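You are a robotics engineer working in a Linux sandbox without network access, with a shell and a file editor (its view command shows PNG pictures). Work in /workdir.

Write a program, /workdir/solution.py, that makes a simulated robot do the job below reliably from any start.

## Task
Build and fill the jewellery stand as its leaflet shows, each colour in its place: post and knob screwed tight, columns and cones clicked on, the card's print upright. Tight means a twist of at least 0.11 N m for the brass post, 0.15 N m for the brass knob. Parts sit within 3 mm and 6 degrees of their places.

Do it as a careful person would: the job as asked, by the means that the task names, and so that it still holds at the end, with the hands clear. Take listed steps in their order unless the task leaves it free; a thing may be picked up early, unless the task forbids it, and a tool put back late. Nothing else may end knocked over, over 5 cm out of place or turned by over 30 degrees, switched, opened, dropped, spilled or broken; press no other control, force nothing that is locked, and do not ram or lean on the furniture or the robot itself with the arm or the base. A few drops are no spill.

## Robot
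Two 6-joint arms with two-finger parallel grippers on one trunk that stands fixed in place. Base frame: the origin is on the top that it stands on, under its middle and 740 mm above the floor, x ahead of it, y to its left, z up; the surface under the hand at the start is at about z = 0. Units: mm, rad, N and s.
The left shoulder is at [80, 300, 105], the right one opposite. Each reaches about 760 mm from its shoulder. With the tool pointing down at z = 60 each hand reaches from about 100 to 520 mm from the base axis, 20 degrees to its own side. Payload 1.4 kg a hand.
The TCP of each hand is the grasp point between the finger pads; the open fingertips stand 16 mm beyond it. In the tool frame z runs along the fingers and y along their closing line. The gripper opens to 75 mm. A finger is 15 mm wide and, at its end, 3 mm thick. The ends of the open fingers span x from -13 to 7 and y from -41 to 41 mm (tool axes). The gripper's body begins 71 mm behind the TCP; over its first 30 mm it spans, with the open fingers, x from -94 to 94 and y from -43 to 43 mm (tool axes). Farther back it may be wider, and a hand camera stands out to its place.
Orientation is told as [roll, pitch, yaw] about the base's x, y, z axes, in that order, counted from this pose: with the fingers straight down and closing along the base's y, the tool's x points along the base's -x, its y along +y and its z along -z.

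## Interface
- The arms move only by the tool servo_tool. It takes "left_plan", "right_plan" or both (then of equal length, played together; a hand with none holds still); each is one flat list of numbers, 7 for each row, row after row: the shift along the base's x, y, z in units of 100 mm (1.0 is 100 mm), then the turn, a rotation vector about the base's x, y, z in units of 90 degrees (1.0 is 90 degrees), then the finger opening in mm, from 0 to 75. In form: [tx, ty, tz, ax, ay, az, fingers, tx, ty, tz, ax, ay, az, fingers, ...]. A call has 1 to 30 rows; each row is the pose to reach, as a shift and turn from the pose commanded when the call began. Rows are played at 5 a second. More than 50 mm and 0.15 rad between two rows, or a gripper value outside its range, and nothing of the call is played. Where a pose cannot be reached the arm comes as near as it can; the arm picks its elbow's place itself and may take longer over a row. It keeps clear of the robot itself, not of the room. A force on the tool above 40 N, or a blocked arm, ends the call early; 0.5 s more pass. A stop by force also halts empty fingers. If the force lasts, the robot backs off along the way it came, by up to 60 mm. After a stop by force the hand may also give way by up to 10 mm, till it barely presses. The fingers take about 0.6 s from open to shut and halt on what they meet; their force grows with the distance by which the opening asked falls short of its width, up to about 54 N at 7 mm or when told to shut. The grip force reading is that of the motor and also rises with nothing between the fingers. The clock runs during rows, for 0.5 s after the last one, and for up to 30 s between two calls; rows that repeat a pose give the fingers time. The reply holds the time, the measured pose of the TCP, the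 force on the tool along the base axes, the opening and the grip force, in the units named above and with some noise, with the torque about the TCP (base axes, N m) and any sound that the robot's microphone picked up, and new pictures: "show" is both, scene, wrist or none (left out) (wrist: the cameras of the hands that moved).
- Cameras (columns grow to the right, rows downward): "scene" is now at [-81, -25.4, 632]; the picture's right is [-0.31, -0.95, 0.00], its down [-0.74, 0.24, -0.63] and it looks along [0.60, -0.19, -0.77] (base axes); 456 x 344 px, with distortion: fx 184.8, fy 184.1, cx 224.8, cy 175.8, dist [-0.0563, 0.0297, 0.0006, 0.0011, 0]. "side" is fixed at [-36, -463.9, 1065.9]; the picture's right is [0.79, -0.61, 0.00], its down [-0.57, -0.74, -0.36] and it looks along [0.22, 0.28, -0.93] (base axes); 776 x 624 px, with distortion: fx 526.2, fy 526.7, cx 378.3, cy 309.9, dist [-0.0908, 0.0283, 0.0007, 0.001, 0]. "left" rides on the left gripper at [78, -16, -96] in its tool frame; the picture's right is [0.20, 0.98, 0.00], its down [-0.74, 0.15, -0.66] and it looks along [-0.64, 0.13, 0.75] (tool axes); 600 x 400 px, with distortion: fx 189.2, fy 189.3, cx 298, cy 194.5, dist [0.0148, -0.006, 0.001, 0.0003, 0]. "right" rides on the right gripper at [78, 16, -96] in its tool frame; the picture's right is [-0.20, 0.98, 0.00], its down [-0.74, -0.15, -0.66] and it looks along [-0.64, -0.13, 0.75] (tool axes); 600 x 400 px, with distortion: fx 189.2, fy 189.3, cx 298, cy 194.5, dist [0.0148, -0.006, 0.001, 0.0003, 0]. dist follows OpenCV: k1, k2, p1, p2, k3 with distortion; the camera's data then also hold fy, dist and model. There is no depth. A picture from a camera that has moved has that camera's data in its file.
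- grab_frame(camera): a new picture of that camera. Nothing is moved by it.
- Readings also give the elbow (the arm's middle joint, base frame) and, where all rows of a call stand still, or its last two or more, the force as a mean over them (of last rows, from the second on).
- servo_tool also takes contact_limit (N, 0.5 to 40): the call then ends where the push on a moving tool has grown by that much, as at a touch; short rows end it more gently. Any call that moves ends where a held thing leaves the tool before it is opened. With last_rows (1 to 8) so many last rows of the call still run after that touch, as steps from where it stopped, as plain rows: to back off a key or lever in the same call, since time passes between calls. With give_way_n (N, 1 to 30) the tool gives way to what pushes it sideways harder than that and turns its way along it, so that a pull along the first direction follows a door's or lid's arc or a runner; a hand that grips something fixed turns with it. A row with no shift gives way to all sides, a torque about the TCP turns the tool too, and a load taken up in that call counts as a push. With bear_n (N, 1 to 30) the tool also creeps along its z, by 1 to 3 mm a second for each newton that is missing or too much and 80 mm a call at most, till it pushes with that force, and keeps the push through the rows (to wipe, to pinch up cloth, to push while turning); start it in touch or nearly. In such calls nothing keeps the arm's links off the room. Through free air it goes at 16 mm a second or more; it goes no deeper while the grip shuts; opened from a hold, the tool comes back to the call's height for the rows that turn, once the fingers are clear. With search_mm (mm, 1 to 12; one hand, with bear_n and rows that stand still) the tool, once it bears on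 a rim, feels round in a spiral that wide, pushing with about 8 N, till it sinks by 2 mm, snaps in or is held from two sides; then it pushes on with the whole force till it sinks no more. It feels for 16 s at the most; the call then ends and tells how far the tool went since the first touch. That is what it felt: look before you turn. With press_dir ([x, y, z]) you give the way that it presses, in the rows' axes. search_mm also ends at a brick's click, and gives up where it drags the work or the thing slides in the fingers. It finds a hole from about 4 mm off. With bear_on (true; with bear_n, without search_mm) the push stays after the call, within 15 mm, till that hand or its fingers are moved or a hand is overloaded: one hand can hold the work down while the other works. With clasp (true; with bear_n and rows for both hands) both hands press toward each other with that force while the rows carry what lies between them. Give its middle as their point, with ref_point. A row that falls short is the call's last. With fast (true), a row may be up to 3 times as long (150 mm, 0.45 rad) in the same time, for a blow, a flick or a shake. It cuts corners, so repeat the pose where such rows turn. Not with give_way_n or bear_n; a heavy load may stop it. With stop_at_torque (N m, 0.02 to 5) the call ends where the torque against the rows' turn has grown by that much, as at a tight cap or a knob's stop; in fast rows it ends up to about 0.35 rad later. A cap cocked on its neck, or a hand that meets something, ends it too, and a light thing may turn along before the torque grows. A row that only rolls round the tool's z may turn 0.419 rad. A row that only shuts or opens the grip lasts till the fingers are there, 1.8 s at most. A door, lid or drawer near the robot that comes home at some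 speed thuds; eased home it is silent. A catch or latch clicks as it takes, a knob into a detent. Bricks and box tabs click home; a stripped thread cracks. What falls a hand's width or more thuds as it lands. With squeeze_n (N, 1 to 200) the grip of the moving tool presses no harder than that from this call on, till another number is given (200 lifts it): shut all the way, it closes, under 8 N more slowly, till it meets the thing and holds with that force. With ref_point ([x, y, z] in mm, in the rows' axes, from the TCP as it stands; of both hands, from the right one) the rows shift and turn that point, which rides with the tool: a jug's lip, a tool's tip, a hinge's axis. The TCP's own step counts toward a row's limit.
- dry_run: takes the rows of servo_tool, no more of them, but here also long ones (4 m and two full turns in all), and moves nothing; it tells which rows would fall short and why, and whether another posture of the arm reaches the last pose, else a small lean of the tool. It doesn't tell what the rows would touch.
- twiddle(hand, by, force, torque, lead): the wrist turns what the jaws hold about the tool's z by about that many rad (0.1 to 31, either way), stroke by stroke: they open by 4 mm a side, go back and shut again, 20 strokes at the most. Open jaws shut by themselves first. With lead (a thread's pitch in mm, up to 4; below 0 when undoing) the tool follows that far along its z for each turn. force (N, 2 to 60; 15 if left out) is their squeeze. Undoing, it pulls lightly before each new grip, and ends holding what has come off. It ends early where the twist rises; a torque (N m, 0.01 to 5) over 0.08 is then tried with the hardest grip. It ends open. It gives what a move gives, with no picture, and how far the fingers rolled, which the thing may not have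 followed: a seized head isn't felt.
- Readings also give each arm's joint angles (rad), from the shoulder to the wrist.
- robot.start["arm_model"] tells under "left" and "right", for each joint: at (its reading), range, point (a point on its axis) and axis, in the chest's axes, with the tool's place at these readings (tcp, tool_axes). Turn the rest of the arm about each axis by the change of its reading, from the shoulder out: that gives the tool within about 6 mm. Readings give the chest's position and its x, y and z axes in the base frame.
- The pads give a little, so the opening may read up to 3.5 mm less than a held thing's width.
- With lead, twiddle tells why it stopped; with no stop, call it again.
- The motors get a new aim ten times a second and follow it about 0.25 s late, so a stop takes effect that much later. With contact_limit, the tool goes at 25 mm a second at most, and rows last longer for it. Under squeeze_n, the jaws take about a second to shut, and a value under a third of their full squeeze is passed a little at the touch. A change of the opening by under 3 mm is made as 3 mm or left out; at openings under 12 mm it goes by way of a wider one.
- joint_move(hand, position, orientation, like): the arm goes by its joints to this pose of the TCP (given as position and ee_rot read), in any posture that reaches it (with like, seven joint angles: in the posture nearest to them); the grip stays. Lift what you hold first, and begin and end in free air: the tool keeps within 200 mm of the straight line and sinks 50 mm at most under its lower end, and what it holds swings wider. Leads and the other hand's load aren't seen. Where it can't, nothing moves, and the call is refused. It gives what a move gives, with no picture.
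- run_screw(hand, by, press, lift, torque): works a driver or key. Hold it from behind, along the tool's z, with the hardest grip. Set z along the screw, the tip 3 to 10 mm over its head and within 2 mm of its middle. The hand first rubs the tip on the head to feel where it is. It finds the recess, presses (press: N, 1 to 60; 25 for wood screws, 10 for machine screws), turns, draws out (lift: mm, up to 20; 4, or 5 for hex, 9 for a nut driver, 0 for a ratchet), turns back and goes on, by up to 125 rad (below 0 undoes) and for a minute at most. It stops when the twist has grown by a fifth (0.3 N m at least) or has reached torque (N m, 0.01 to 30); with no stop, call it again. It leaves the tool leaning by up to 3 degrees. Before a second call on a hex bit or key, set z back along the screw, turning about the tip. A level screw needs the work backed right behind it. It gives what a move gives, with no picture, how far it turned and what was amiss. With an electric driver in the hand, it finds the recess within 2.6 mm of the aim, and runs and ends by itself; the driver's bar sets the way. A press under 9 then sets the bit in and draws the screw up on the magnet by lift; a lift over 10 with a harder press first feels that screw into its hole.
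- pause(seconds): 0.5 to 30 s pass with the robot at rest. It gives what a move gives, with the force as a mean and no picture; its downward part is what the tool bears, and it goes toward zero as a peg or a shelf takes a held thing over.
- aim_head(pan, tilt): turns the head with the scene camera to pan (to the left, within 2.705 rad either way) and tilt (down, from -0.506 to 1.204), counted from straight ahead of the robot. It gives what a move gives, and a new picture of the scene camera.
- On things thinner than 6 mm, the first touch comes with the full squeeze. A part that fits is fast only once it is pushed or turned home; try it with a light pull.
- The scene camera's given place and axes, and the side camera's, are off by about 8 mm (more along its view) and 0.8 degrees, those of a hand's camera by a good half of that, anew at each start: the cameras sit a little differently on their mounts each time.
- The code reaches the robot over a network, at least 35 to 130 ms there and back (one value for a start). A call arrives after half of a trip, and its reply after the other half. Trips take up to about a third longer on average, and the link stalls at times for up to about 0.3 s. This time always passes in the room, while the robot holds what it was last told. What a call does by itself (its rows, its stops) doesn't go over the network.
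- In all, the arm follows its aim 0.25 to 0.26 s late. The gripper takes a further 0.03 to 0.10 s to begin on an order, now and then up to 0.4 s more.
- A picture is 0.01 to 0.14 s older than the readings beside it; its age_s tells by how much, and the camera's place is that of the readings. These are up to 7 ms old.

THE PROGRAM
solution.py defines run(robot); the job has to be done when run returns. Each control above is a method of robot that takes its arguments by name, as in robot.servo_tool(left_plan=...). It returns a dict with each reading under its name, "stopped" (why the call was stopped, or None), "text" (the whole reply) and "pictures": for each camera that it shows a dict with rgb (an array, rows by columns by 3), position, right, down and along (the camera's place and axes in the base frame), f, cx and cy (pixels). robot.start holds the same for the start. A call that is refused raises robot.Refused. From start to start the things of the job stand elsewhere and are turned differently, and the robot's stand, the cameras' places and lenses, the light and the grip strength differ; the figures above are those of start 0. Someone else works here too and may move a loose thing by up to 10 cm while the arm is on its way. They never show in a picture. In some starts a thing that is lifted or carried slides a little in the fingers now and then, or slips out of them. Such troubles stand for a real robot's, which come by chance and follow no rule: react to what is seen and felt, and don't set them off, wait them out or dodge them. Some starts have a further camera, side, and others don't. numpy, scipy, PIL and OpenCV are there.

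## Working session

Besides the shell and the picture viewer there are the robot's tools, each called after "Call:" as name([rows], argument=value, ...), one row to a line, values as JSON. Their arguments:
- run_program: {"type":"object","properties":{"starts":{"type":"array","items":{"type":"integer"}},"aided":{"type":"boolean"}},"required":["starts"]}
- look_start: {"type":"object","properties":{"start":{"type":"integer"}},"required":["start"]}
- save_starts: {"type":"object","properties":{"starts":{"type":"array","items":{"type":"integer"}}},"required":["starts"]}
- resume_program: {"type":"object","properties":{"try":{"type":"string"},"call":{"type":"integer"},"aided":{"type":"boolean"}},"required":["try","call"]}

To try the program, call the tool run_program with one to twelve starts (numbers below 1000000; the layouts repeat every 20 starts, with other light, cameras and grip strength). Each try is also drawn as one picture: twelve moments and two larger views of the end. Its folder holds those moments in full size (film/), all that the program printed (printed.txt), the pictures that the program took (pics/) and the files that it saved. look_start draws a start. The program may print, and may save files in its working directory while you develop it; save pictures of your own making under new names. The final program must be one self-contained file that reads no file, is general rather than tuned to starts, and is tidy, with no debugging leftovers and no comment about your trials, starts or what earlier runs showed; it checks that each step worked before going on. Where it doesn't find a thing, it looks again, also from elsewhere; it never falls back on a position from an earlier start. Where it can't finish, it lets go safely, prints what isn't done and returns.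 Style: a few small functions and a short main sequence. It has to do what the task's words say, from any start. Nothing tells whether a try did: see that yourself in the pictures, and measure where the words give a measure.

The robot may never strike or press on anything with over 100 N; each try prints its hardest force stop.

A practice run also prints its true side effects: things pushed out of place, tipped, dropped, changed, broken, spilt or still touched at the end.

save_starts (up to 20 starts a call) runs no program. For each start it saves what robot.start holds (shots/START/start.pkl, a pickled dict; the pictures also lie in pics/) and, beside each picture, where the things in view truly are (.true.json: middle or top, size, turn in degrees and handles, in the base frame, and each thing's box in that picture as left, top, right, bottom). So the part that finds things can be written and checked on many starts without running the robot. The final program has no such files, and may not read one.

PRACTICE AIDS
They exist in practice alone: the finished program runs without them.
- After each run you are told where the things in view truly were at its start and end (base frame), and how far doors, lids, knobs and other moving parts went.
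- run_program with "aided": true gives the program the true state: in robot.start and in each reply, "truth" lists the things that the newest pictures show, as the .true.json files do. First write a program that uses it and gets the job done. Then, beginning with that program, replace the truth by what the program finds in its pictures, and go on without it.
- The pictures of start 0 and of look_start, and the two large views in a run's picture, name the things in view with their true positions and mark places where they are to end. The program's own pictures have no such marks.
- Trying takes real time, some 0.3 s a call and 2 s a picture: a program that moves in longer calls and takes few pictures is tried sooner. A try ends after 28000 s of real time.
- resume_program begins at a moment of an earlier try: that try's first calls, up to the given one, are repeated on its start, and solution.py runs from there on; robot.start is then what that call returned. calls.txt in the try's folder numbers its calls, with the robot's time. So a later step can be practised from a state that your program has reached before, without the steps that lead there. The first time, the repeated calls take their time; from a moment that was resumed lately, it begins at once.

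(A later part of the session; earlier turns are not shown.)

```bash
cd /workdir && cat src/g_hand.py
```

```text
# ---------------------------------------------------------------- taking and letting go

class Grip:
    """How a kind of part is held.

    The pads meet it at this height, where it is width thick, and the fingertips go depth below that.
    The fingers come to it with this opening. If it has fallen over, they take it at its waist.
    """

    def __init__(self, height, depth, width, opening, waist=0.0):
        self.height, self.depth, self.width, self.opening, self.waist = height, depth, width, opening, waist

    def tool(self, foot, yaw, lean):
        """The tool's pose on a part that stands at foot; higher, if the hand would meet the table."""
        R = hand_axes(yaw, lean)
        pad = UP * (16 - (self.depth - 6 * abs(np.sin(lean))) / np.cos(lean))
        return foot + UP * max(self.height, HEADROOM + R[2] @ pad - underside(R)) - R @ pad, R


GRIPS = {POST: Grip(87.5, 14, 21.3, 50, 50), DISH: Grip(10, 8, 72, 75, 9), KNOB: Grip(24, 13, 25, 45, 24),
         COLUMN: Grip(50, 16, 49.4, 75, 40), BANGLE: Grip(8, 6.5, 70, 75, 8), CONE: Grip(22, 8.5, 13.4, 40, 5),
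         RING: Grip(5, 3.8, 23, 42, 5), CARD: Grip(36, 10, 3, 24)}
CONE_NECK = Grip(33, 8.5, 13, 40)    # where the hand cannot get lower, close to its own shoulder
LEANS = np.arange(-9, 9) * 0.1
HEADROOM = 7.0     # mm that the gripper's body stays above the table
BEST_LEAN = 0.2    # puts the fingertips straight under the wrist, so that pressing does not bend it


def underside(R):
    """How high the lowest point of the gripper's body and the camera is above the TCP, at these tool axes."""
    return min(R[2] @ vec(-94, 0, -61), R[2] @ vec(78, 0, -103) - 25)


def grip_for(thing):
    """The grip on a thing as it stands or lies, and the foot that this grip counts from."""
    grip = GRIPS[thing.shape]
    if not thing.fallen:
        cramped = thing.shape is CONE and np.linalg.norm(thing.pose[0] - FEET["right"]) < 110
        return CONE_NECK if cramped else grip, thing.pose[0]
    waist, (radii, levels) = apply(thing.pose, UP * grip.waist), thing.shape.profile.T
    height, width = waist[2] - thing.bottom, 2 * np.interp(grip.waist, levels, radii)
    return Grip(height, min(height - 1.5, 12), width, grip.opening), waist - UP * height


def yaws_for(thing):
    """The yaws at which the fingers can close on a thing: across a card, or across the axis of a part that lies."""
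    if thing.shape is CARD:
        return yaw_of(thing.pose[1]) + vec(0, np.pi)
    if thing.fallen and thing.tilt < np.pi - 0.25:
        return np.arctan2(*thing.pose[1][1::-1, 2]) + vec(0, np.pi)
    return np.radians(np.arange(0, 360, 15))


def rise_over(thing):
    """How far the hand has to be above its grip on a thing for the fingertips to be level with the top."""
    grip = grip_for(thing)[0]
    return thing.top - thing.bottom - grip.height + grip.depth


def costs_on(cell, arm, thing, poses, rise):
    """The stance costs of tool poses on a thing; the thing and what it rests on are no obstacles."""
    grip, foot = grip_for(thing)
    obstacles = [other for other in cell.things() if other.distance(foot) > 5]
    return stance_costs(arm, poses, rise, grip.opening, obstacles)


def upright_lean(held):
    """The tool's lean at which the held part is upright."""
    return np.arctan2(-held.pose[1][0, 2], -held.pose[1][2, 2])


def resting_lean(held):
    """The lean that rests the held part on the table as near to upright as the hand allows, and the tilt that is left."""
    leans, points = np.r_[upright_lean(held), np.arange(-1, 1.2, 0.04)], held.balls[:, :3]
    free = [lean for lean, R in zip(leans, hand_axes(0, leans)) if underside(R) > (points @ R[2]).min() + 4 and abs(lean) < 1.2]
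    return min(((lean, abs(wrap(lean - leans[0]))) for lean in free), key=lambda option: option[1], default=(0.0, np.pi))


def grips_on(cell, arm, thing, rise):
    """All tool poses that grip a thing, and their costs by lean and yaw. One that has fallen has to be turned up by them."""
    grip, foot = grip_for(thing)
    poses = [grip.tool(foot, yaw, lean) for lean in LEANS for yaw in yaws_for(thing)]
    costs = costs_on(cell, arm, thing, poses, rise)
    if thing.fallen or grip.height < 15:
        costs += [100 * (position[2] + underside(R) < foot[2] + HEADROOM + 0.1) for position, R in poses]
    if thing.fallen:
        costs += [25 * resting_lean(thing.carried(inverse(pose)))[1] for pose in poses]
    return poses, costs.reshape(len(LEANS), -1) + 3 * np.abs(LEANS - BEST_LEAN)[:, None]


def tool_for(held, seat, yaw):
    """The tool pose, heading about along yaw, that stands the held part upright on a seat."""
    R = hand_axes(yaw, upright_lean(held))
    R = rot(np.cross(R @ held.pose[1][:, 2], seat[1][:, 2])) @ R
    if held.shape is CARD:
        R = about(2, wrap(2 * (yaw_of(seat[1]) - yaw_of(R @ held.pose[1]))) / 2) @ R
    return seat[0] - R @ held.pose[0], R


def ways_to_stand(cell, seat, rise):
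    """The tool poses that stand the held part on a seat, the best first."""
    thing = cell.arm.held.at(seat)
    poses = [tool_for(cell.arm.held, seat, yaw) for yaw in yaws_for(thing)]
    return ranked(poses, costs_on(cell, cell.arm, thing, poses, rise))


def sight_held(cell, view):
    """Finds how the part sits in the hand. Returns how far it has slid in the fingers, and how well it was seen."""
    arm = view.arm
    tool = compose(view.pose, inverse(arm.mount))
    axes = np.kron(np.eye(2), tool[1])
    near, far = (axes @ spread(1.5 * k, 0.5, 1.5 * k, 0.012, 0.03 * k, 0.012) @ axes.T for k in (1, 3))
    fit, wide = Fit(view, [arm.gripped], tool, near, cell.things()), locate(view, [arm.gripped], tool, far, cell.things())
    slid = wide.share > max(0.6, fit.share + 0.15) and wide.matched[0] > fit.matched[0] + 8
    keep("held", view, pieces=[arm.gripped], pose=tool, doubt=near, others=cell.things()) #D
    say("  held", fit.matched, fit.open, axes.T @ fit.change * SC, "SLID" * int(slid), wide.matched, axes.T @ wide.change * SC, "w", arm.width) #D
    if slid or fit.matched[0] > 10:
        arm.held = arm.gripped.carried(compose(inverse(tool), (wide if slid else fit).pose))
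    if slid:
        arm.gripped = arm.held
    return slid * np.linalg.norm(wide.change[:3]), (wide if slid else fit).share


def close_in(cell, part, piece, stance):
    """Goes by sight to just above the grip on a piece, and returns that grip."""
    arm, (yaw, lean) = cell.arm, heading(stance[1])
    for doubt in (6, 2, 2, 2):
        before = part.pose[0]
        if not cell.sight(arm.view(), part, doubt, min(doubt, 3)):
            raise Trouble(f"the {piece.name} is not where it was")
        thing, steady = piece.carried(part.pose), doubt == 2 and np.linalg.norm(part.pose[0] - before) < 3.5
        grip, foot = grip_for(thing)
        stance = grip.tool(foot, min(yaws_for(thing), key=lambda other: abs(wrap(other - yaw))), lean)
        arm.slide(over(stance, rise_over(thing) + 4), pace=10, show="none" if steady else "wrist")
        if steady:
            break
    arm.settle(over(stance, rise_over(thing) + 4), within=float(np.clip((grip.opening - grip.width) / 6, 0.6, 1.2)))
    return stance


def go_down(arm, part, piece, stance, on_floor):
    """Lowers the open fingers round a piece. Beside a flat one they feel for the floor, which corrects its place."""
    thing = piece.carried(part.pose)
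    grip = grip_for(thing)[0]
    if on_floor and grip.height < 16:
        felt = arm.sink(stance, np.arange(rise_over(thing), -20, -3)) + grip.height - grip.depth
        say("  floor %.1f" % felt) #D
        if felt > 10:
            raise Trouble(f"the fingers do not get down beside the {piece.name}")
        ray = unit(apply(stance, arm.mount[0]) - thing.middle)
        shift = felt * (UP + level(ray) * ray[2] / (ray[2] ** 2 + 0.06))
        stance, part.pose = ((pose[0] + shift, pose[1]) for pose in (stance, part.pose))
    else:
        arm.slide(stance, pace=6, touch=True)
    if arm.miss(stance)[2] < grip.depth:
        arm.settle(stance, within=2)
    say("  down", arm.miss(stance) @ stance[1], brief(arm.reply, arm.side)) #D
    if arm.miss(stance)[2] > 4:
        raise Trouble(f"the fingers do not get down beside the {piece.name}")


def grasp(cell, part, piece):
    """Shuts the fingers on a piece and lifts it."""
    arm, thing = cell.arm, piece.carried(part.pose)
    grip, (position, R) = grip_for(thing)[0], thing.carried(inverse(arm.pose)).pose
    arm.grip(0, squeeze_n=200)
    say("  shut", brief(arm.reply, arm.side)) #D
    if not max(grip.width - 4.5, 0.8) < arm.width < grip.width + 2:
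        arm.grip(grip.opening)
        raise Trouble(f"the fingers have not got the {piece.name}")
    arm.held = arm.gripped = piece.at((position * [1, 0, 1], about(1, np.arctan2(R[0, 2], R[2, 2]))))
    arm.origin = thing.pose
    cell.take(part, piece)
    cell.withdraw(show="wrist")


def pick(cell, step):
    """Takes up the part for a step, if possible with a grip that also suits its place.

    One that had fallen over, or that hangs by a poor grip, is stood on the table instead.
    """
    part = cell.find(step.piece.name)
    arm, piece = cell.arm, part.piece(step.piece.name)
    thing, on_place = piece.carried(part.pose), part is cell.part_at(step.piece)
    rise = max(rise_over(thing) + 10, step.rise * on_place)
    poses, costs = grips_on(cell, arm, thing, rise)
    if arm is cell.right and not thing.fallen:
        later = grips_on(cell, arm, step.piece.carried(cell.gauge.base), step.rise)[1]
        costs += np.minimum(later.min(1, keepdims=True), 30)
    say("pick", piece.name, arm.side, thing.pose[0], "tilt %.2f" % thing.tilt, "cost %.1f" % costs.min(), "t%.0f" % arm.reply["time"]) #D
    if costs.min() >= 100:
        part.lose()
    arm.opening = GRIPS[piece.shape].opening
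    stance = close_in(cell, part, piece, cell.reach(ranked(poses, costs.ravel()), rise, show="wrist"))
    go_down(arm, part, piece, stance, not on_place)
    grasp(cell, part, piece)
    slid, seen = sight_held(cell, arm.view())
    if thing.fallen or (part.dropped and seen < 0.4):
        set_aside(cell)
        cell.loose[0].dropped = True
    elif slid > 15 and thing.bottom < 5 and not part.pieces:
        put_down(cell, level(thing.pose[0]), heading(stance[1])[0])


def lower(arm, stance, top, bottom):
    """Lowers the held part, in small steps near these two heights above a pose. Returns the height at which it touches."""
    heights = [height for height in np.arange(top - 3, bottom - 10, -3.0) if not bottom + 8 < height < top - 13]
    return arm.sink(stance, heights, arm.held.pose[0], 2.5 if arm.held.shape is POST else 3.5)


def let_go(cell):
    """Opens the hand on a part that stands, and lifts it clear."""
    arm = cell.arm
    arm.relax()
    part = cell.give_back(arm)
    arm.grip(GRIPS[part.pieces[0].shape].opening)
    cell.withdraw(show="wrist")


def resting_pose(held, spot, yaw):
    """The tool pose that rests the held part on a spot of the table."""
    R = hand_axes(yaw, resting_lean(held)[0])
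    thing = held.carried((np.zeros(3), R))
    return spot - level(thing.middle) - UP * thing.bottom, R


def put_down(cell, spot, yaw):
    """Lowers the held part onto the table, and lets go of it."""
    arm, stance = cell.arm, resting_pose(cell.arm.held, spot, yaw)
    arm.sink(stance, np.arange(11, -17, -3), arm.held.middle)
    cell.hover = max(cell.hover, arm.held.carried(arm.pose).top + 20)
    let_go(cell)


def set_aside(cell):
    """Stands the held part on a free spot of the table that is handy for the right arm."""
    arm, things, held = cell.arm, cell.things(), cell.arm.held
    spots = np.array(list(itertools.product(np.arange(80, 460, 15), np.arange(-600, 120, 15), [0.0])))
    gaps = np.min([thing.distance(spots + UP * 5) for thing in things], 0) - held.shape.radius
    strain = sum(np.abs(np.linalg.norm(spots - each.foot, axis=1) - 290) ** 2 for each in {arm, cell.right}) / 100
    costs = strain + 4 * np.maximum(45 - gaps, 0) + np.linalg.norm(spots - arm.pose[0], axis=1) / 10 + 1e4 * (gaps < 12)
    say("aside", held.name, arm.side, spots[np.argmin(costs)], "gap %.0f" % gaps[np.argmin(costs)], "lean %.2f left %.2f" % resting_lean(held)) #D

    def stances(spot):
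        poses = [resting_pose(held, spot, yaw) for yaw in np.radians(np.arange(0, 360, 15))]
        return ranked(poses, stance_costs(arm, poses, 25, GRIPS[held.shape].opening, things))[:3]

    stance = cell.reach((pose for spot in ranked(spots, costs / 100) for pose in stances(spot)), 25, show="wrist")
    sight_held(cell, arm.view())
    put_down(cell, level(apply(stance, held.middle)), heading(stance[1])[0])
```

```bash
cd /workdir && cat src/h_steps.py
```

```text
# ---------------------------------------------------------------- the leaflet's steps

THREAD, CLICK = "thread", "click"
PUSHES = (15, 21, 27, 33)    # N, tried in turn till a part clicks
# Where to try, forward and to the left, till a part goes onto its peg.
NUDGES = [(0, 0), (0, 0), (-1.5, 0), (1.5, 0), (0, 1.5), (0, -1.5), (0, 0), (-3, 0), (3, 0),
          (-1.5, 2), (1.5, -2), (1.5, 2), (-1.5, -2), (-4.5, 0), (4.5, 0)]
# How much nearer to the camera than their outlines show the parts are when held.
NEARER = {"post": 1.2, "dish": 0.5, "knob": 2.5, "cone": -0.5, "card": 1, "blue bangle": 0.4, "white bangle": -0.7,
          "green bangle": 1, "gold ring": -1.2, "pink ring": -1.2, "teal ring": -1.2}


class Step:
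    """A part and its place on the base.

    peg is the height of what it goes over there, and rest how high it stays till its fastening is made.
    """

    def __init__(self, name, place, peg, rest=0.0, fastening=None):
        self.piece = next(part.piece(name) for part in kit() if part.piece(name)).at((place, EYE))
        self.peg, self.rise, self.rest, self.fastening = peg, peg + 12, rest, fastening
        self.play = {BANGLE: 2.0, RING: 4.4}.get(self.piece.shape, 2.5)    # mm that it may seem off; a cone centres a ring
        self.offsets, self.weights = [], []    # how far aside it has been seen since it was put, and how well
        self.lead = np.zeros(3)    # how far aside it is aimed

    @property
    def off(self):
        return np.average(self.offsets, 0, self.weights) if self.offsets else np.zeros(3)


def leaflet_steps():
    steps = [Step("post", POST_PLACE, 11.4, 3.9, THREAD), Step("dish", POST_PLACE + UP * 90.3, 16),
             Step("knob", POST_PLACE + UP * 92.6, 11.3, 6, THREAD)]
    steps += [Step("column", place, 21, 3, CLICK) for place in COLUMN_PLACES]
    for height, colours in ((0, ("red", "blue")), (16, ("yellow", "white")), (32, ("green", "purple"))):
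        steps += [Step(colour + " bangle", place + UP * height, 81.5 - height) for colour, place in zip(colours, COLUMN_PLACES)]
    steps += [Step("cone", place, 10, 2.5, CLICK) for place in CONE_PLACES]
    steps += [Step(colour + " ring", place + UP * 10.5, 33.5) for colour, place in zip(("gold", "pink", "teal"), CONE_PLACES)]
    return steps + [Step("card", CARD_PLACE, 11)]


def fetch(cell, step):
    """Gets the part into the right hand, by way of the table if its first grip does not suit its place.

    Returns the tool poses that put it there.
    """
    for _ in range(8):
        if not cell.arm.held:
            pick(cell, step)
            continue
        stances = cell.arm is cell.right and ways_to_stand(cell, compose(cell.gauge.base, step.piece.pose), step.rise)
        if stances and not (step.fastening and abs(heading(stances[0][1])[1] - BEST_LEAN) > 0.45):
            return stances
        set_aside(cell)
    raise Trouble(f"no grip on the {step.piece.name} suits its place")


def shifted(stance, forward_left):
    return stance[0] + about(2, heading(stance[1])[0]) @ vec(*forward_left, 0), stance[1]


def aim(cell, step, stance):
    """Corrects the tool pose that has the held part on its place, from the newest picture of both."""
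    arm = cell.right
    view = arm.view()
    base = cell.sight_base(view, [arm.held.carried(arm.pose)])
    if not base:
        raise Trouble("the base is not where it was")
    sight_held(cell, view)
    stance = tool_for(arm.held, compose((base[0] + step.lead, base[1]), step.piece.pose), heading(stance[1])[0])
    return shifted(stance, (NEARER.get(arm.held.name, 0), 0))


def stance_below(arm, stance):
    """The pose, shifted sideways to where the held part is."""
    return stance[0] + level(arm.miss(stance, arm.held.pose[0])), stance[1]


def engage(cell, step, stance):
    """Lowers the held part by sight, and here and there round that aim, till it goes onto its peg. Returns that pose."""
    arm = cell.right
    tried = stance = aim(cell, step, stance)
    for nudge in NUDGES:
        arm.slide(lifted(tried, step.peg + 5), pace=8, show="wrist")
        stance = aim(cell, step, stance)
        tried = shifted(stance, nudge)
        arm.settle(lifted(tried, step.peg + 4), arm.held.pose[0])
        height = lower(arm, tried, step.peg, step.rest)
        say("  peck", nudge, "at", arm.miss(stance, arm.held.pose[0]) @ about(2, heading(stance[1])[0]), "depth %.1f" % (step.peg - height), brief(arm.reply)) #D
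        if height < step.rest + min(0.5 * (step.peg - step.rest), 4):
            off = arm.miss(aim(cell, step, stance), arm.held.pose[0])
            say("  engaged", off @ about(2, heading(stance[1])[0])) #D
            if np.linalg.norm(level(off)) < 5:
                return stance_below(arm, stance)
    raise Trouble(f"the {step.piece.name} does not go on")


def lay(cell, step, stance):
    """Lowers the held hoop over its cone or column. A bangle is centred by the mean of the looks from above and below."""
    arm = cell.right
    arm.slide(lifted(aim(cell, step, stance), step.peg + 4), pace=8, show="wrist")
    stance = aim(cell, step, stance)
    arm.settle(lifted(stance, step.peg + 3), arm.held.pose[0], 1.5)
    height = lower(arm, stance, step.peg, 0)
    say("  laid", arm.miss(stance, arm.held.pose[0]), brief(arm.reply)) #D
    if height > 8:
        raise Trouble(f"the {step.piece.name} does not go down")
    if step.piece.shape is BANGLE:
        arm.slide(lifted(stance, height + 3), pace=8, show="wrist")
        change = difference(aim(cell, step, stance), stance)
        say("  second", change[:3] @ about(2, heading(stance[1])[0]), "felt %.1f" % height, "yaw %.2f" % (heading(stance[1])[0] - yaw_of(cell.gauge.base[1]))) #D
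        stance = lifted(nudged(stance, change * [1, 1, 0, 1, 1, 1] / 2), height + 2)
        arm.settle(stance, arm.held.pose[0], 1.5)
        arm.trim(stance, arm.held.pose[0])
        say("  centred", arm.miss(stance, arm.held.pose[0]), brief(arm.reply)) #D


def slot_in(cell, step, stance):
    """Dips the held card's far corner into the slot, draws it against the slot's end, and there levels and lowers it."""
    arm, dip = cell.right, about(1, 0.12)
    stance = aim(cell, step, stance)
    for sideways in (0, 0, 1.5, -1.5, 0, 3, -3):
        arm.slide(lifted(stance, step.peg + 8), pace=8, show="wrist")
        stance, foot = aim(cell, step, stance), arm.held.pose[0]
        dipped = shifted(compose(stance, (foot - dip @ foot, dip)), (-5, sideways))
        arm.settle(lifted(dipped, step.peg + 7), foot)
        height = arm.sink(dipped, (15, 12, 9, 6), foot)
        say("  dipped", arm.miss(stance, foot) @ about(2, heading(stance[1])[0]), brief(arm.reply)) #D
        if height < 10:
            arm.slide(lifted(shifted(dipped, (11, -sideways)), 6), pace=3, touch=True)
            say("  drawn", arm.miss(stance, foot) @ about(2, heading(stance[1])[0]), brief(arm.reply)) #D
            arm.slide(lifted(shifted(stance, (5, 0)), 0.5), pace=3, touch=True)
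            say("  levelled", arm.miss(stance, foot) @ about(2, heading(stance[1])[0]), brief(arm.reply)) #D
            height = lower(arm, shifted(stance_below(arm, stance), (-1, 0)), 3, 0)
            say("  slotted", arm.miss(stance, foot) @ about(2, heading(stance[1])[0]), brief(arm.reply)) #D
        if height < 6.5:
            arm.relax()
            return arm.grip(6)    # the loose fingers steady it
    raise Trouble("the card does not go into its slot")


def click_on(arm, stance, clicks):
    """Presses the held part down, harder and harder, till the arm has heard more clicks or it withstands a light pull."""
    foot = arm.held.pose[0]
    for force in PUSHES:
        if arm.clicks == clicks:
            arm.exert(arm.joints_for(stance), point=foot, force=force)
            say("  press", force, arm.miss(stance, foot), brief(arm.reply)) #D
    if arm.clicks == clicks:
        arm.exert(arm.joints_for(stance), point=foot, force=-10)
        say("  pull", arm.miss(stance, foot), brief(arm.reply)) #D
        if arm.miss(stance, foot)[2] > 3:
            raise Trouble(f"the {arm.held.name} does not click on")


def put(cell, step):
    """Fetches the part and leaves it on its place, or on its thread."""
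    stances = fetch(cell, step)
    say("put", step.piece.name, "t%.0f" % cell.right.reply["time"]) #D
    stance = cell.reach(stances, step.rise, PUSHES[-2] * (step.fastening == CLICK), show="wrist")
    clicks = cell.right.clicks
    if step.fastening == CLICK:
        click_on(cell.right, engage(cell, step, stance), clicks)
    else:
        {BANGLE: lay, RING: lay, CARD: slot_in}.get(step.piece.shape, engage)(cell, step, stance)
    let_go(cell)


def sight_placed(cell, step, view):
    """The fit of a part about its place in a view, or None if it is not to be seen there."""
    base = cell.sight_base(view, [step.piece.carried(cell.gauge.base)])
    if not base:
        return None
    sideways, upward = (2, 0.4) if step.piece.shape in (BANGLE, RING) else (0.5, 3)
    doubt = spread(sideways, sideways, upward, 0.01, 0.01, 0.02)
    fit = locate(view, [step.piece.at(ORIGIN)], compose(base, step.piece.pose), doubt, [t.carried(base) for t in cell.built])
    say("  placed", step.piece.name, fit.matched, fit.open, np.kron(np.eye(2), base[1]).T @ fit.change * SC) #D
    keep("placed", view, pieces=[step.piece.at(ORIGIN)], pose=compose(base, step.piece.pose), doubt=doubt, others=[t.carried(base) for t in cell.built]) #D
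    return fit if fit.share > 0.4 and fit.matched[0] > 12 else None


def read_print(view, pose):
    """How much the lines slant on a card that stands about at this pose, and how high its red title appears."""
    slant, z, x = np.meshgrid(np.arange(-0.2, 0.21, 0.01), np.arange(14, 48, 0.5), np.arange(-24, 25), indexing="ij")
    face = apply(pose, np.stack([x, 0 * x - 1.5, z + slant * x], -1))
    lines = np.log(sample(view.rgb, view.project(face)) + 10).mean(2)
    best = np.diff(lines[..., 1]).std(1).argmax()
    redness = lines[best] @ vec(1, -1.4, 0.4)
    return slant[best, 0, 0], z[0, np.convolve(redness - redness.min(), np.ones(13), "same").argmax(), 0]


def card_in_slot(cell, step, view):
    """Whether a view from the front shows the card between the slot's rails, with its print level and upright."""
    base = cell.sight_base(view, [step.piece.carried(cell.gauge.base)])
    if not base or (apply(inverse(base), view.pose[0]) - CARD_PLACE)[1] > -50:
        return False
    near, far = ([CARD_PLACE + (x, y, z) for x in range(-15, 16, 3)] for y, z in ((-6.8, 7), (5, 11)))
    near, far = (sample(view.likeness("brass"), view.project(apply(base, rail))).mean() for rail in (near, far))
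    slant, title = read_print(view, compose(base, step.piece.pose))
    say("  rails", near, far, "slant %.2f" % slant, "title", title) #D
    if near - far < 0.4:
        return False
    cell.part_at(step.piece).pin(compose(base, (CARD_PLACE + vec(35 * slant, 0, 30 * abs(slant)), about(1, -slant))))
    return abs(slant) < 0.06 and abs(title - CARD_TITLE) < 2.6


def in_place(cell, step, raised=0.0):
    """Whether the part stands on its place, or no more than raised above it. It looks from elsewhere before it says no."""
    spot = apply(cell.gauge.base, step.piece.pose[0])
    for turn in (None, 0.5, -0.5):
        view = cell.right.view() if turn is None else cell.look(cell.right, spot, turn, 0.3, spot[2] + 170)
        if step.piece.shape is CARD:
            if card_in_slot(cell, step, view):
                return True
        elif fit := sight_placed(cell, step, view):
            step.offsets.append(level(fit.change[:3]))
            step.weights.append(fit.matched[0])
            if np.linalg.norm(step.off) + 0.6 / len(step.offsets) < step.play and -3.5 < fit.change[2] < raised + 2.7:
                return True
    return False


def widest_stroke(cell, thing):
    """The lean and the yaws, in clockwise order, of the widest turn that the hand can make round a thing."""
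    arm, foot, strokes = cell.right, thing.pose[0], []
    yaws = np.arctan2(*(foot - arm.foot)[1::-1]) + np.arange(1.65, -1.66, -0.1)
    for lean in (0, 0.1, 0.2, 0.3):
        costs = costs_on(cell, arm, thing, [GRIPS[thing.shape].tool(foot, yaw, lean) for yaw in yaws], 0)
        barred = np.r_[-1, np.flatnonzero(costs >= 100), len(yaws)]
        widest = np.argmax(np.diff(barred))
        strokes.append((lean, yaws[barred[widest] + 1:barred[widest + 1]]))
    return max(strokes, key=lambda stroke: len(stroke[1]))


def withstands_twist(arm):
    """Twists the gripped part on in small turns. Tells whether it took well over the twist asked for plus the wrist's friction."""
    arm.relax()
    arm.grip(0, squeeze_n=200)
    (position, R), twists = arm.pose, []
    while len(twists) < 16 and all(0.16 < twist < 0.42 for twist in twists):
        before = arm.q[5] #D
        q = arm.joints_for((position, about(2, heading(arm.pose[1])[0] - heading(R)[0]) @ R))
        twists.append(arm.exert(np.r_[q[:5], arm.q[5] - arm.bias[5]], torque=0.7)[arm.side + "_moment"][2])
        say("  twist", "%.0f" % ((arm.q[5] - before) * 1e3), brief(arm.reply)) #D
    return twists[-1] >= 0.42 or min(twists) > 0.16 and np.mean(twists[-8:]) > 0.27


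def tighten(cell, step):
    """Screws down the part that stands on its thread, stroke by stroke, till it is tight."""
    arm, grip = cell.right, GRIPS[step.piece.shape]
    thing = step.piece.carried(lifted(cell.gauge.base, step.rest))
    lean, yaws = widest_stroke(cell, thing)
    say("tighten", step.piece.name, lean, len(yaws), "t%.0f" % arm.reply["time"]) #D
    if len(yaws) < 8:
        raise Trouble(f"there is no room to turn the {thing.name}")

    def stroke(foot):
        return arm.joints_for(stacked([grip.tool(foot, yaw, lean) for yaw in yaws]))

    foot, rise, arm.opening = thing.pose[0], rise_over(thing) + 6, grip.opening
    poses, costs = grips_on(cell, arm, thing, rise)
    arm.slide(cell.reach(ranked(poses, costs.ravel()), rise), pace=10)
    for _ in range(900 // len(yaws)):
        arm.follow(stroke(foot)[np.argmin(np.abs(stroke(foot) - arm.q).sum(1))::-1], show="wrist")
        fit = sight_placed(cell, step, arm.view())
        foot = fit.pose[0] if fit else foot
        arm.settle(grip.tool(foot, yaws[0], lean), within=1.2)
        arm.grip(0, squeeze_n=28)
        if abs(arm.width - grip.width) > 4.5:
            arm.grip(grip.opening)
            raise Trouble(f"the fingers have not got the {thing.name}")
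        stopped = arm.follow(stroke(foot - UP * 1.5)[1:], touch=True, stop_at_torque=0.15)["stopped"]
        say("  stroke", arm.miss(grip.tool(foot, heading(arm.pose[1])[0], lean)), "%.2f" % (yaws[0] - heading(arm.pose[1])[0]), brief(arm.reply)) #D
        tight = (stopped or not fit or fit.change[2] < 1.2) and withstands_twist(arm)
        arm.relax()
        arm.grip(grip.opening)
        if tight:
            return cell.withdraw(show="wrist")
    raise Trouble(f"the {thing.name} does not get tight")


def assemble(cell, step):
    """Does one step of the leaflet, or what an earlier attempt has left of it."""
    loose = step.rest if step.fastening == THREAD else 0
    if not (cell.part_at(step.piece) and in_place(cell, step, loose)):
        step.offsets, step.weights = [], []
        put(cell, step)
        if not in_place(cell, step, loose):
            step.play, step.lead = step.play + 0.15, np.clip(step.lead - step.off / 2, -1.5, 1.5)
            raise Trouble(f"the {step.piece.name} is not on its place")
    if step.fastening == THREAD:
        tighten(cell, step)
        if not in_place(cell, step):
            raise Trouble(f"the {step.piece.name} is not screwed right down")
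    cell.loose.remove(cell.part_at(step.piece))
    cell.built.append(step.piece)
```

```bash
cd /workdir && cat src/f_cell.py src/e_plan.py
```

```text
# ---------------------------------------------------------------- the workplace

TABLE = (vec(0, -800), vec(660, 360))
LOOKOUTS = [vec(x, y, 0) for y in (-630, -460, -280, -100, 60, 220) for x in (170, 340, 510)]
# Looks for calibration, as turn, lean and height of the camera.
ROUND_THE_BASE = [(0, 0.3, 300), (-0.9, 0.15, 250), (-1.4, 0.35, 230), (0, 0, 240), (1.4, 0.35, 230), (0.8, 0.15, 250)]
ROUND_THE_BANGLES = [(0, 0.3, 320), (-0.9, 0.3, 260), (0.9, 0.3, 260), (0, 0.15, 220)]


def surroundings():
    """The robot's own parts, and what lies beyond the table's sides."""
    things = [Thing("mast", Lathe([(45, 0), (45, 50), (25, 50), (25, 600)]), "black")]
    for foot in FEET.values():
        things += [Thing("plate", Block(72, 200, 0, 4), None, foot), Thing("shoulder", Lathe([(42, 0), (42, 130)]), "black", foot)]
    return things + [Thing("room", Block(900, 100, 0, 600), None, (400, y, 0)) for y in (495, -930)]


class Cell:
    """What is known of the table: the base with what is built on it, the loose parts and the fixtures."""

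    def __init__(self, robot):
        self.robot, self.left, self.right = robot, Arm(robot, "left"), Arm(robot, "right")
        self.built, self.loose, self.fixtures = bare_base(), kit(), surroundings()
        self.gauge, self.arm = Gauge([self.right, self.left]), self.left
        self.hover = 0.0    # the height from which the working hand has come down

    def things(self, without=None):
        stand = [piece.carried(self.gauge.base) for piece in self.built] if self.gauge.base else []
        return stand + [thing for part in self.loose if part is not without for thing in part.things()] + self.fixtures

    def part_at(self, piece):
        """The loose part that was last seen about the place of this piece of the stand, if any."""
        spot = apply(self.gauge.base, piece.pose[0])
        return next((part for part in self.loose if part.piece(piece.name) and part.pose
                     and np.linalg.norm(level(part.pose[0] - spot)) < 15), None)

    def take(self, part, piece):
        part.pieces.remove(piece)
        if not part.pieces:
            self.loose.remove(part)

    def give_back(self, arm, dropped=False):
        """Counts the part that an arm held as loose again: where it stands, or about where it has fallen."""
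        thing = arm.held.carried(arm.pose)
        dropped = dropped or bool(thing.tilt > 0.15)
        part = Part(thing.at(ORIGIN), pose=(level(thing.middle) if dropped else thing.pose[0], about(2, yaw_of(thing.pose[1]))))
        part.origin, part.dropped, part.found, arm.held = arm.origin, dropped, not dropped, None
        self.loose.insert(0, part)
        return part

    # ------------------------------------------------------------ moving

    def arm_for(self, spot):
        return self.left if spot[1] > 0 and np.linalg.norm(spot - self.right.foot) > 450 else self.right

    def use(self, arm):
        """Makes this arm the working one. The other, whose stops have reset both aims, goes out of its way."""
        if arm is not self.arm:
            self.park()
            arm.note(self.arm.reply)
            arm.forget_aim()
        self.arm = arm

    def park(self):
        yaw = 0.2 if self.arm is self.left else -1.0
        self.reach([(self.arm.foot + about(2, yaw) @ vec(260, 0, 215), hand_axes(yaw, 0.5))])

    def way_to(self, stance, rise, force):
        """The corners of a way to rise above a tool pose, and what speaks against it; 100 rules it out.

        There has to be room to go down from there and to press with this force, if possible with some to spare.
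        """
        arm = self.arm
        near = [thing.top for part in self.loose for thing in part.things()
                if min(np.linalg.norm(thing.pose[0] - pose[0]) for pose in (stance, arm.pose)) < 280]
        for ceiling in (max(near, default=0) + 12, 185):
            corners, lack = route(arm, over(stance, rise), self.things(), ceiling)
            for spare in (6, 0) if lack < 100 else ():
                inward = stance[0] - spare * unit(level(stance[0] - arm.foot)), stance[1]
                beyond = list(arm.joints_for(stacked([over(inward, rise), inward])))
                beyond += [arm.straining(beyond[-1], arm.held.pose[0], force)] if force else []
                if arm.can_go(corners, beyond):
                    return corners, max(lack, 0) + 3 * (6 - spare)
        return None, 100

    def reach(self, stances, rise=0.0, force=0.0, **options):
        """Travels to rise above the first of these tool poses that is open to the robot, and returns that pose."""
        ways, self.hover = [], 0.0
        for stance in itertools.islice(stances, 300):
            ways.append((stance, *self.way_to(stance, rise, force)))
            if ways[-1][2] < 8 or sum(way[2] < 100 for way in ways) > 25:
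                break
        stance, corners, cost = min(ways, key=lambda way: way[2] // 4, default=(None, None, 100))
        if cost >= 100:
            raise Trouble("the arm finds no way")
        say("  reach", [w[0] is stance for w in ways].index(True), "lack %.0f" % cost, stance[0], "yaw %.2f lean %.2f" % heading(stance[1]), "top %.0f" % forward(np.array(corners))[0][:, 2].max()) #D
        self.arm.follow(corners, **options)
        self.arm.stance, self.hover = stance, stance[0][2] + rise
        return stance

    def withdraw(self, **options):
        """Lifts the hand back to the height from which it came down, straight if it can."""
        arm, top = self.arm, over(self.arm.pose, max(self.hover - self.arm.pose[0][2], 0))
        straight = leeway(arm.joints_for(top)) > 0
        arm.follow(arm.line(top) if straight else [raised(arm, arm.pose, self.hover)], pace=10, **options)

    def look(self, arm, spot, turn=0.0, lean=0.15, height=280.0):
        self.use(arm)
        self.reach(viewpoints(arm, spot, self.things(), turn, lean, height), show="wrist")
        return arm.view()

    # ------------------------------------------------------------ the base

    def guess_base(self):
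        """Finds the base roughly with the head's camera, and returns that view."""
        for pan in (-0.3, -0.7, 0.1):
            view = View(self.robot.aim_head(pan=pan, tilt=0.95)["pictures"]["scene"])
            poses = scan(view, self.built[0], *TABLE, np.radians(np.arange(-138, -41, 6))) + [self.gauge.base]
            fits = [locate(view, self.built, pose, spread(45, 45, 1e-3, 1e-5, 1e-5, 0.1)) for pose in poses if pose]
            best = max(fits, key=lambda fit: fit.matched.sum(), default=None)
            if best and best.share > 0.4:
                say("  guess", best.pose[0], best.matched.sum(), best.open.sum()) #D
                self.gauge.guess_base(best.pose)
                return view
        raise Trouble("the base is not in sight")

    def find_leaflet(self, view):
        leaflet = Thing("leaflet", LEAFLET, "light", (0, 0, 137), about(2, -np.pi / 2) @ about(0, np.pi / 3))
        poses = scan(view, leaflet, vec(450, -500), vec(800, 100), np.radians([-9, -6, -3, 0, 3, 6, 9]), 2)
        fits = [Fit(view, [leaflet.at(ORIGIN)], pose, spread(10, 10, 3, 0.01, 0.02, 0.05)) for pose in poses]
        self.fixtures += [leaflet.at(fit.pose) for fit in fits if fit.share > 0.6][:1]

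    def sight_base(self, view, others=()):
        """The base's pose as the view shows it, judged by the pieces that have no play."""
        firm = [piece for piece in self.built if piece.shape not in (DISH, KNOB, BANGLE, RING, CARD)]
        cover = [piece.carried(self.gauge.base) for piece in self.built if piece not in firm]
        return self.gauge.measure(view, firm, cover + list(others))

    def check_base(self):
        """Makes sure of the base's place, and finds it anew if it has been moved."""
        for turn in (0, 0.7, -0.7):
            if self.sight_base(self.look(self.right, self.gauge.base[0], turn, 0.3, 320)):
                return
            self.park()
            self.guess_base()
        raise Trouble("the base is not in sight")

    # ------------------------------------------------------------ the loose parts

    def survey(self):
        """Calibrates the right arm on the base and the left one on the bangles, and finds the loose parts."""
        for arm in (self.right, self.left):
            arm.follow([raised(arm, arm.pose, 200)])
        self.find_leaflet(self.guess_base())
        unseen = Thing("unseen parts", Block(640, 1160, 0, 90), None, (360, -200, 0))
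        self.fixtures.append(unseen)
        try:
            views = [self.look(self.right, self.gauge.base[0], *angle) for angle in ROUND_THE_BASE]
            views += [self.look(self.right, vec(x, y, 0), height=320)
                      for x, y in ((170, -430), (300, -630), (480, -480), (320, 20))]
        finally:
            self.fixtures.remove(unseen)
        self.right.fit_mount(views)
        if sum(bool(self.sight_base(view)) for view in views[:len(ROUND_THE_BASE)]) < 4:
            raise Trouble("the right arm could not be calibrated")
        self.search(views)
        bangles = [part for part in self.loose if part.found and part.pieces[0].shape is BANGLE]
        views = [self.look(self.left, vec(320, 50, 0), *angle) for angle in ROUND_THE_BANGLES]
        views += [self.look(self.left, vec(x, y, 0), height=300) for x, y in ((180, 120), (450, 180))]
        self.left.fit_mount(views)
        for view, part in itertools.product(views, bangles):
            self.gauge.measure(view, part.pieces, self.things(part), part.pose)
        self.search(views)

    def standing(self, view, part):
        """Fits of a part that stands on the table, at the places where the view seems to show it."""
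        first = part.pieces[0]
        yaws = np.radians(np.arange(0, 360, 10)) if isinstance(first.shape, Block) else np.zeros(1)
        for (position, R), turn in itertools.product(scan(view, first, *TABLE, yaws[:18]), yaws[::18]):
            yield Fit(view, part.pieces, (position, about(2, turn) @ R), spread(4, 4, 1, 0.004, 0.004, 0.08), self.things(part))

    def tumbled(self, view, part):
        """Fits of a part where it was before, and where it may stand, lie or lean on the table or on the base."""
        piece, others, base = part.pieces[0], self.things(part), self.gauge.base[0][:2]
        slab, steady = self.built[0].carried(self.gauge.base), [0] + TILTS.get(piece.shape, [])
        for pose in filter(None, (part.origin, part.pose)):
            fit = locate(view, [piece], pose, piece.at(pose).doubt(4, 1.5, 0.03 * piece.at(pose).fallen + 0.004, 0.08), others)
            fit.weight = 1 if min(abs(piece.at(pose).tilt - tilt) for tilt in steady) < 0.15 else 0.85
            yield fit
        for tilt, floor in itertools.product(steady + ASLANT.get(piece.shape, []), (0, TOP)):
            corners = (base - [110, 165], base + [110, 165]) if floor else TABLE
            yaws = np.linspace(0, 2 * np.pi, max(12, int(piece.shape.height / 3)) if 0 < tilt < 3 else 1, endpoint=False)
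            for pose in scan(view, piece.resting(tilt, floor), *corners, yaws, 3):
                for slack in (0.03, 0.01) if tilt in steady else (0.2, 0.08):
                    fit = Fit(view, [piece], pose, piece.at(pose).doubt(4, 1.5, slack * bool(tilt) + 0.004, 0.15), others)
                    pose = lifted(fit.pose, floor - piece.at(fit.pose).bottom)
                fit.weight = 1 if tilt in steady else 0.85
                if not floor or slab.distance(level(piece.at(pose).middle) + UP * TOP) < 3:
                    yield fit

    def credible(self, view, part, fit):
        """Whether a fit shows enough of a part, at a place where there is room for it and it was not sought in vain."""
        thing, others = part.pieces[0].at(fit.pose), self.things(part)
        if fit.share < 0.55 or sum(np.linalg.norm(fit.pose[0] - phantom) < 20 for phantom in part.phantoms) > 1:
            return False
        if (np.clip(thing.middle[:2], *TABLE) != thing.middle[:2]).any():
            return False
        room = min(other.distance(level(thing.middle) + UP * (thing.bottom + 4)) for other in others if other.tint)
        return room > (1 if part.dropped else min(thing.shape.radius, 35) - 8) and share_in_view(view, thing, others) > 0.4

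    def evidence(self, views, part, fit):
        """What speaks for a fit. A part that was dropped has to fit all the views."""
        if not part.dropped:
            return fit.evidence
        doubt = part.pieces[0].at(fit.pose).doubt(2, 1, 0.03, 0.06)
        return fit.weight * sum(Fit(view, part.pieces, fit.pose, doubt, self.things(part)).evidence for view in views)

    def search(self, views, parts=None):
        """Looks in these views for these parts, or for all whose place is unknown."""
        for view in views:
            view.pose = view.arm.camera_at(view)
            keep("search", view, things=self.things()) #D
        for part in parts or [part for part in self.loose if not part.found]:
            sightings = self.tumbled if part.dropped else self.standing
            fits = [fit for view in views for fit in sightings(view, part) if self.credible(view, part, fit)]
            scores = [self.evidence(views, part, fit) for fit in fits]
            for view in views:
                view.maps.clear()
            part.found = max(scores, default=0) > 0.5 * np.sqrt(part.pieces[0].shape.radius * part.pieces[0].shape.height)
            if part.found:
                part.pose = fits[np.argmax(scores)].pose
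                say("  found", part.pieces[0].name, part.pose[0], [(round(e), round(f.share, 2), round(np.degrees(part.pieces[0].at(f.pose).tilt)), round(np.linalg.norm(f.pose[0] - part.pose[0]))) for e, f in sorted(zip(scores, fits), key=lambda f: -f[0])[:6]]) #D

    def sight(self, view, part, doubt, upward):
        """Corrects a part's pose, known within so many mm sideways and upward, from a view; tells whether it was there."""
        if part.pinned:
            return True
        thing = part.things()[0]
        tilt, turn = (0.04, 0.08) if thing.fallen else (0.004, doubt / 200)
        fit = locate(view, part.pieces, part.pose, thing.doubt(doubt, upward, tilt, turn), self.things(part))
        if doubt < 10 or fit.share < 0.4: say("  sight", part.pieces[0].name, fit.matched, fit.open, fit.change * SC) #D
        if doubt < 10 or fit.share < 0.4: keep("sight", view, pieces=part.pieces, pose=part.pose, doubt=doubt, others=self.things(part)) #D
        if fit.share < 0.4:
            part.lose()
        else:
            part.pose = fit.pose
        return part.found

    def review(self, view):
        """Brings the loose parts up to date from a view."""
        for part in self.loose:
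            if part.found and np.linalg.norm(part.pose[0] - view.pose[0]) < 430:
                if share_in_view(view, part.things()[0], self.things(part)) > 0.6:
                    self.sight(view, part, 10, 1.5)
        if not all(part.found for part in self.loose):
            self.search([view])

    def confirm(self, part, name):
        """Looks at a part where it was seen, from two sides if it was dropped; tells whether it is there."""
        spot = part.piece(name).carried(part.pose).middle
        arm, foot = self.arm_for(spot), part.piece(name).carried(part.pose).pose[0]
        if part.dropped:
            height = 160 + part.pieces[0].shape.height
            self.search([self.look(arm, spot, turn, height=height) for turn in (0.7, -0.7)], [part])
            part.phantoms += [part.pose[0]] * (not part.found)
        else:
            self.review(self.look(arm, foot, 0.8 * (len(part.phantoms) % 2)))
        return part.found and np.linalg.norm(part.piece(name).carried(part.pose).middle - spot) < 25

    def find(self, name):
        """A loose part with a piece of this name, just seen by the arm that is to take it."""
        parts = [part for part in self.loose if part.piece(name)]
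        parts = [part for part in parts if part.dropped] or parts
        last = next((part.pose for part in parts if part.pose), self.arm.pose)[0]
        spots = [level(part.origin[0]) for part in parts if part.dropped and part.origin] + [level(last)]
        spots += sorted(LOOKOUTS, key=lambda spot: np.linalg.norm(spot - last))
        for turn, lookout in itertools.product((0, 0.8), spots):
            if not any(part.found for part in parts):
                self.review(self.look(self.arm_for(lookout), lookout, turn))
            for _ in range(3):
                part = next((part for part in parts if part.found), None)
                if part and self.confirm(part, name):
                    return part
        for part in parts:
            part.phantoms.clear()
            part.dropped = len(part.pieces) == 1
        raise Trouble(f"the {name} is not to be found")


# ---------------------------------------------------------------- ways through the air

def clearance(poses, balls, things, floor=0.0):
    """For each pose, the least gap between the balls that it carries and the things or the table; 40 at most."""
    centres = poses[0][:, None] + balls[:, :3] @ poses[1].transpose(0, 2, 1)
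    radii = np.broadcast_to(balls[:, 3], centres.shape[:2])
    gaps = np.minimum(centres[..., 2] - radii - floor, 40)
    for thing in things:
        size = np.hypot(thing.shape.radius, thing.shape.height / 2) + 40 + radii
        near = ((centres - thing.middle) ** 2).sum(-1) < size ** 2
        if near.any():
            gaps[near] = np.minimum(gaps[near], thing.distance(centres[near]) - radii[near])
    return gaps.min(1)


def raised(arm, pose, height):
    """Readings for the pose lifted to a height; it leans out and draws in as much as that takes."""
    out, radius = unit(level(pose[0] - arm.foot)), np.linalg.norm(level(pose[0] - arm.foot))
    options = sorted(itertools.product(np.arange(0, 1.2, 0.07), np.linspace(0, 1, 6)), key=sum)
    poses = [(arm.foot + out * max(radius + pull * (260 - radius), 190) + UP * max(pose[0][2], height),
              rot(-tilt * np.cross(UP, out)) @ pose[1]) for tilt, pull in options]
    q = arm.joints_for(stacked(poses))
    return q[np.argmax(np.minimum(leeway(q), 0.06))]


def route(arm, goal, things, ceiling):
    """The corners of a low way to the goal that passes over the ceiling, and how much room it lacks among the things."""
    balls = np.vstack([arm.balls(), arm.held.balls]) if arm.held else arm.balls()
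    best = None, np.inf
    for height in ceiling + balls[:, 2].max() + np.arange(0, 250, 40):
        corners = [raised(arm, pose, height) for pose in (arm.pose, goal) if pose[0][2] < height]
        corners = [arm.q] + corners + [arm.joints_for(goal)]
        if np.isnan(corners).any():
            continue
        poses = arm.pose_at(np.array([arm.q] + spaced(corners, 8)))
        gaps = clearance(poses, balls, things)
        gone = np.r_[0, np.cumsum(np.linalg.norm(np.diff(poses[0], axis=0), axis=1))]
        wanted = np.minimum(np.minimum(gaps[0] + 0.15 * gone, gaps[-1] + 0.15 * (gone[-1] - gone)), 25)
        lack = (wanted - gaps).max() + 1000 * (gaps.min() < 0.3 * min(gaps[0], gaps[-1]) - 2)
        if lack < best[1] - 2:
            best = corners[1:], lack
        if lack < 2:
            break
    return best


def viewpoints(arm, target, things, turn, lean, height):
    """Free tool poses with the target in view of the camera, those most like the one described first.

    Those that look at it across the arm's own shoulder come late.
    """
    changes = np.array(list(itertools.product(np.arange(-4, 5) * 0.3, np.arange(-4, 5) * 0.13, np.arange(-3, 4) * 25)))
    yaws, leans, heights = (changes + [turn + np.arctan2(*(target - arm.foot)[1::-1]), lean, height]).T
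    back = (heights - target[2]) * np.tan(np.minimum(leans, 0.9) + 0.33)
    R, eyes = hand_axes(yaws, leans), np.c_[target[0] - back * np.cos(yaws), target[1] - back * np.sin(yaws), heights]
    passing = target + (eyes - target) * np.minimum(150 / heights, 1)[:, None]
    costs = ((changes / [0.6, 0.2, 50]) ** 2).sum(1) + np.maximum(75 - np.linalg.norm(level(passing - arm.foot), axis=1), 0) / 2
    costs[leeway(arm.joints_for((eyes - R @ arm.mount[0], R))) < 0.06] = 100
    balls = np.vstack([arm.balls(), arm.held.balls]) if arm.held else arm.balls()
    poses = ranked(list(zip(eyes - R @ arm.mount[0], R)), costs)
    return (pose for pose in poses if clearance(stacked([pose]), balls, things)[0] > 25)


def stance_costs(arm, poses, rise, opening, things):
    """What speaks against each of these tool poses when it is come to from rise above; 100 rules it out."""
    poses = stacked(poses)
    low, high = (arm.joints_for(over(poses, height)) for height in (0, rise))
    room = np.minimum(leeway(low), leeway(high))
    gaps = np.min([clearance(over(poses, height), arm.balls(opening), things, -100)
                   for height in np.linspace(0, rise, 4)], 0)
    failures = sum((np.linalg.norm(poses[0] - position, axis=1) < 30) & (np.linalg.norm(poses[1] - R, axis=(1, 2)) < 0.35)
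                   for position, R in arm.shunned)
    return (0.5 * np.nan_to_num(low[:, 5]) ** 2 + 0.03 * np.maximum(18 - gaps, 0) ** 2 + 100 * (gaps < 1)
            + 30 * np.maximum(0.14 - room, 0) + 100 * (room < 0.04) + 4 * failures)


def ranked(poses, costs):
    return [poses[i] for i in np.argsort(costs) if costs[i] < 100]
```

```bash
cd /workdir && grep -n "TROUBLE\|DROPPED\|INJECT\|END\|^put\|^pick\|^aside" runs/033_start64/dbg.txt | cut -c1-220
```

```text
81:pick post right [ 329.8 -668.4    6.8] tilt 0.01 cost 1.2 t94
90:put post t113
92:INJECT post right [ 417.4 -438.5  231.9] w 0.0 [] t120
93:TROUBLE Trouble('injected') t120
94:DROPPED post [ 417.2 -438.4  231.8]
115:pick post right [ 340.6 -551.    27.2] tilt 1.68 cost 1.5 t388
124:aside post right [ 185. -555.    0.] gap 55 lean -1.00 left 0.04
126:INJECT post right [ 259.8 -514.2  110.1] w 0.0 [] t439
127:TROUBLE Trouble('injected') t439
128:DROPPED post [ 259.8 -513.4  109.7]
136:pick post right [ 347.4 -564.3    6.3] tilt 1.37 cost 3.3 t469
145:aside post right [ 185. -570.    0.] gap 51 lean -0.90 left 0.00
158:pick post right [ 187.8 -576.5    3.1] tilt 0.01 cost 0.0 t539
167:put post t583
227:pick dish right [ 264.4 -515.6   -3.7] tilt 0.00 cost 0.0 t790
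246:put dish t808
268:pick knob right [  95.  -491.7   -2.3] tilt 0.00 cost 0.0 t836
277:put knob t846
358:pick column right [ 438.6 -449.1    0.6] tilt 0.01 cost 0.1 t1126
367:put column t1141
392:pick column right [ 416.7 -584.4    1.7] tilt 0.02 cost 2.1 t1176
401:put column t1193
433:TROUBLE Trouble('stopped in row 2 (right hand): the force on the tool passed its limit at 40 N (the readings are from after the stop); the commanded pose is now the measured one') t1251
437:TROUBLE Trouble('the base is not in sight') t1260
441:TROUBLE Trouble('the base is not in sight') t1286
445:TROUBLE Trouble('the base is not in sight') t1312
449:TROUBLE Trouble('the base is not in sight') t1338
453:TROUBLE Trouble('the base is not in sight') t1364
456:TROUBLE Trouble('stopped in row 6 (right hand): the held thing left the tool; the commanded pose is now the measured one') t1386
457:DROPPED column [ 249.3 -389.   230. ]
459:END 14 t1392 cpu 524
```

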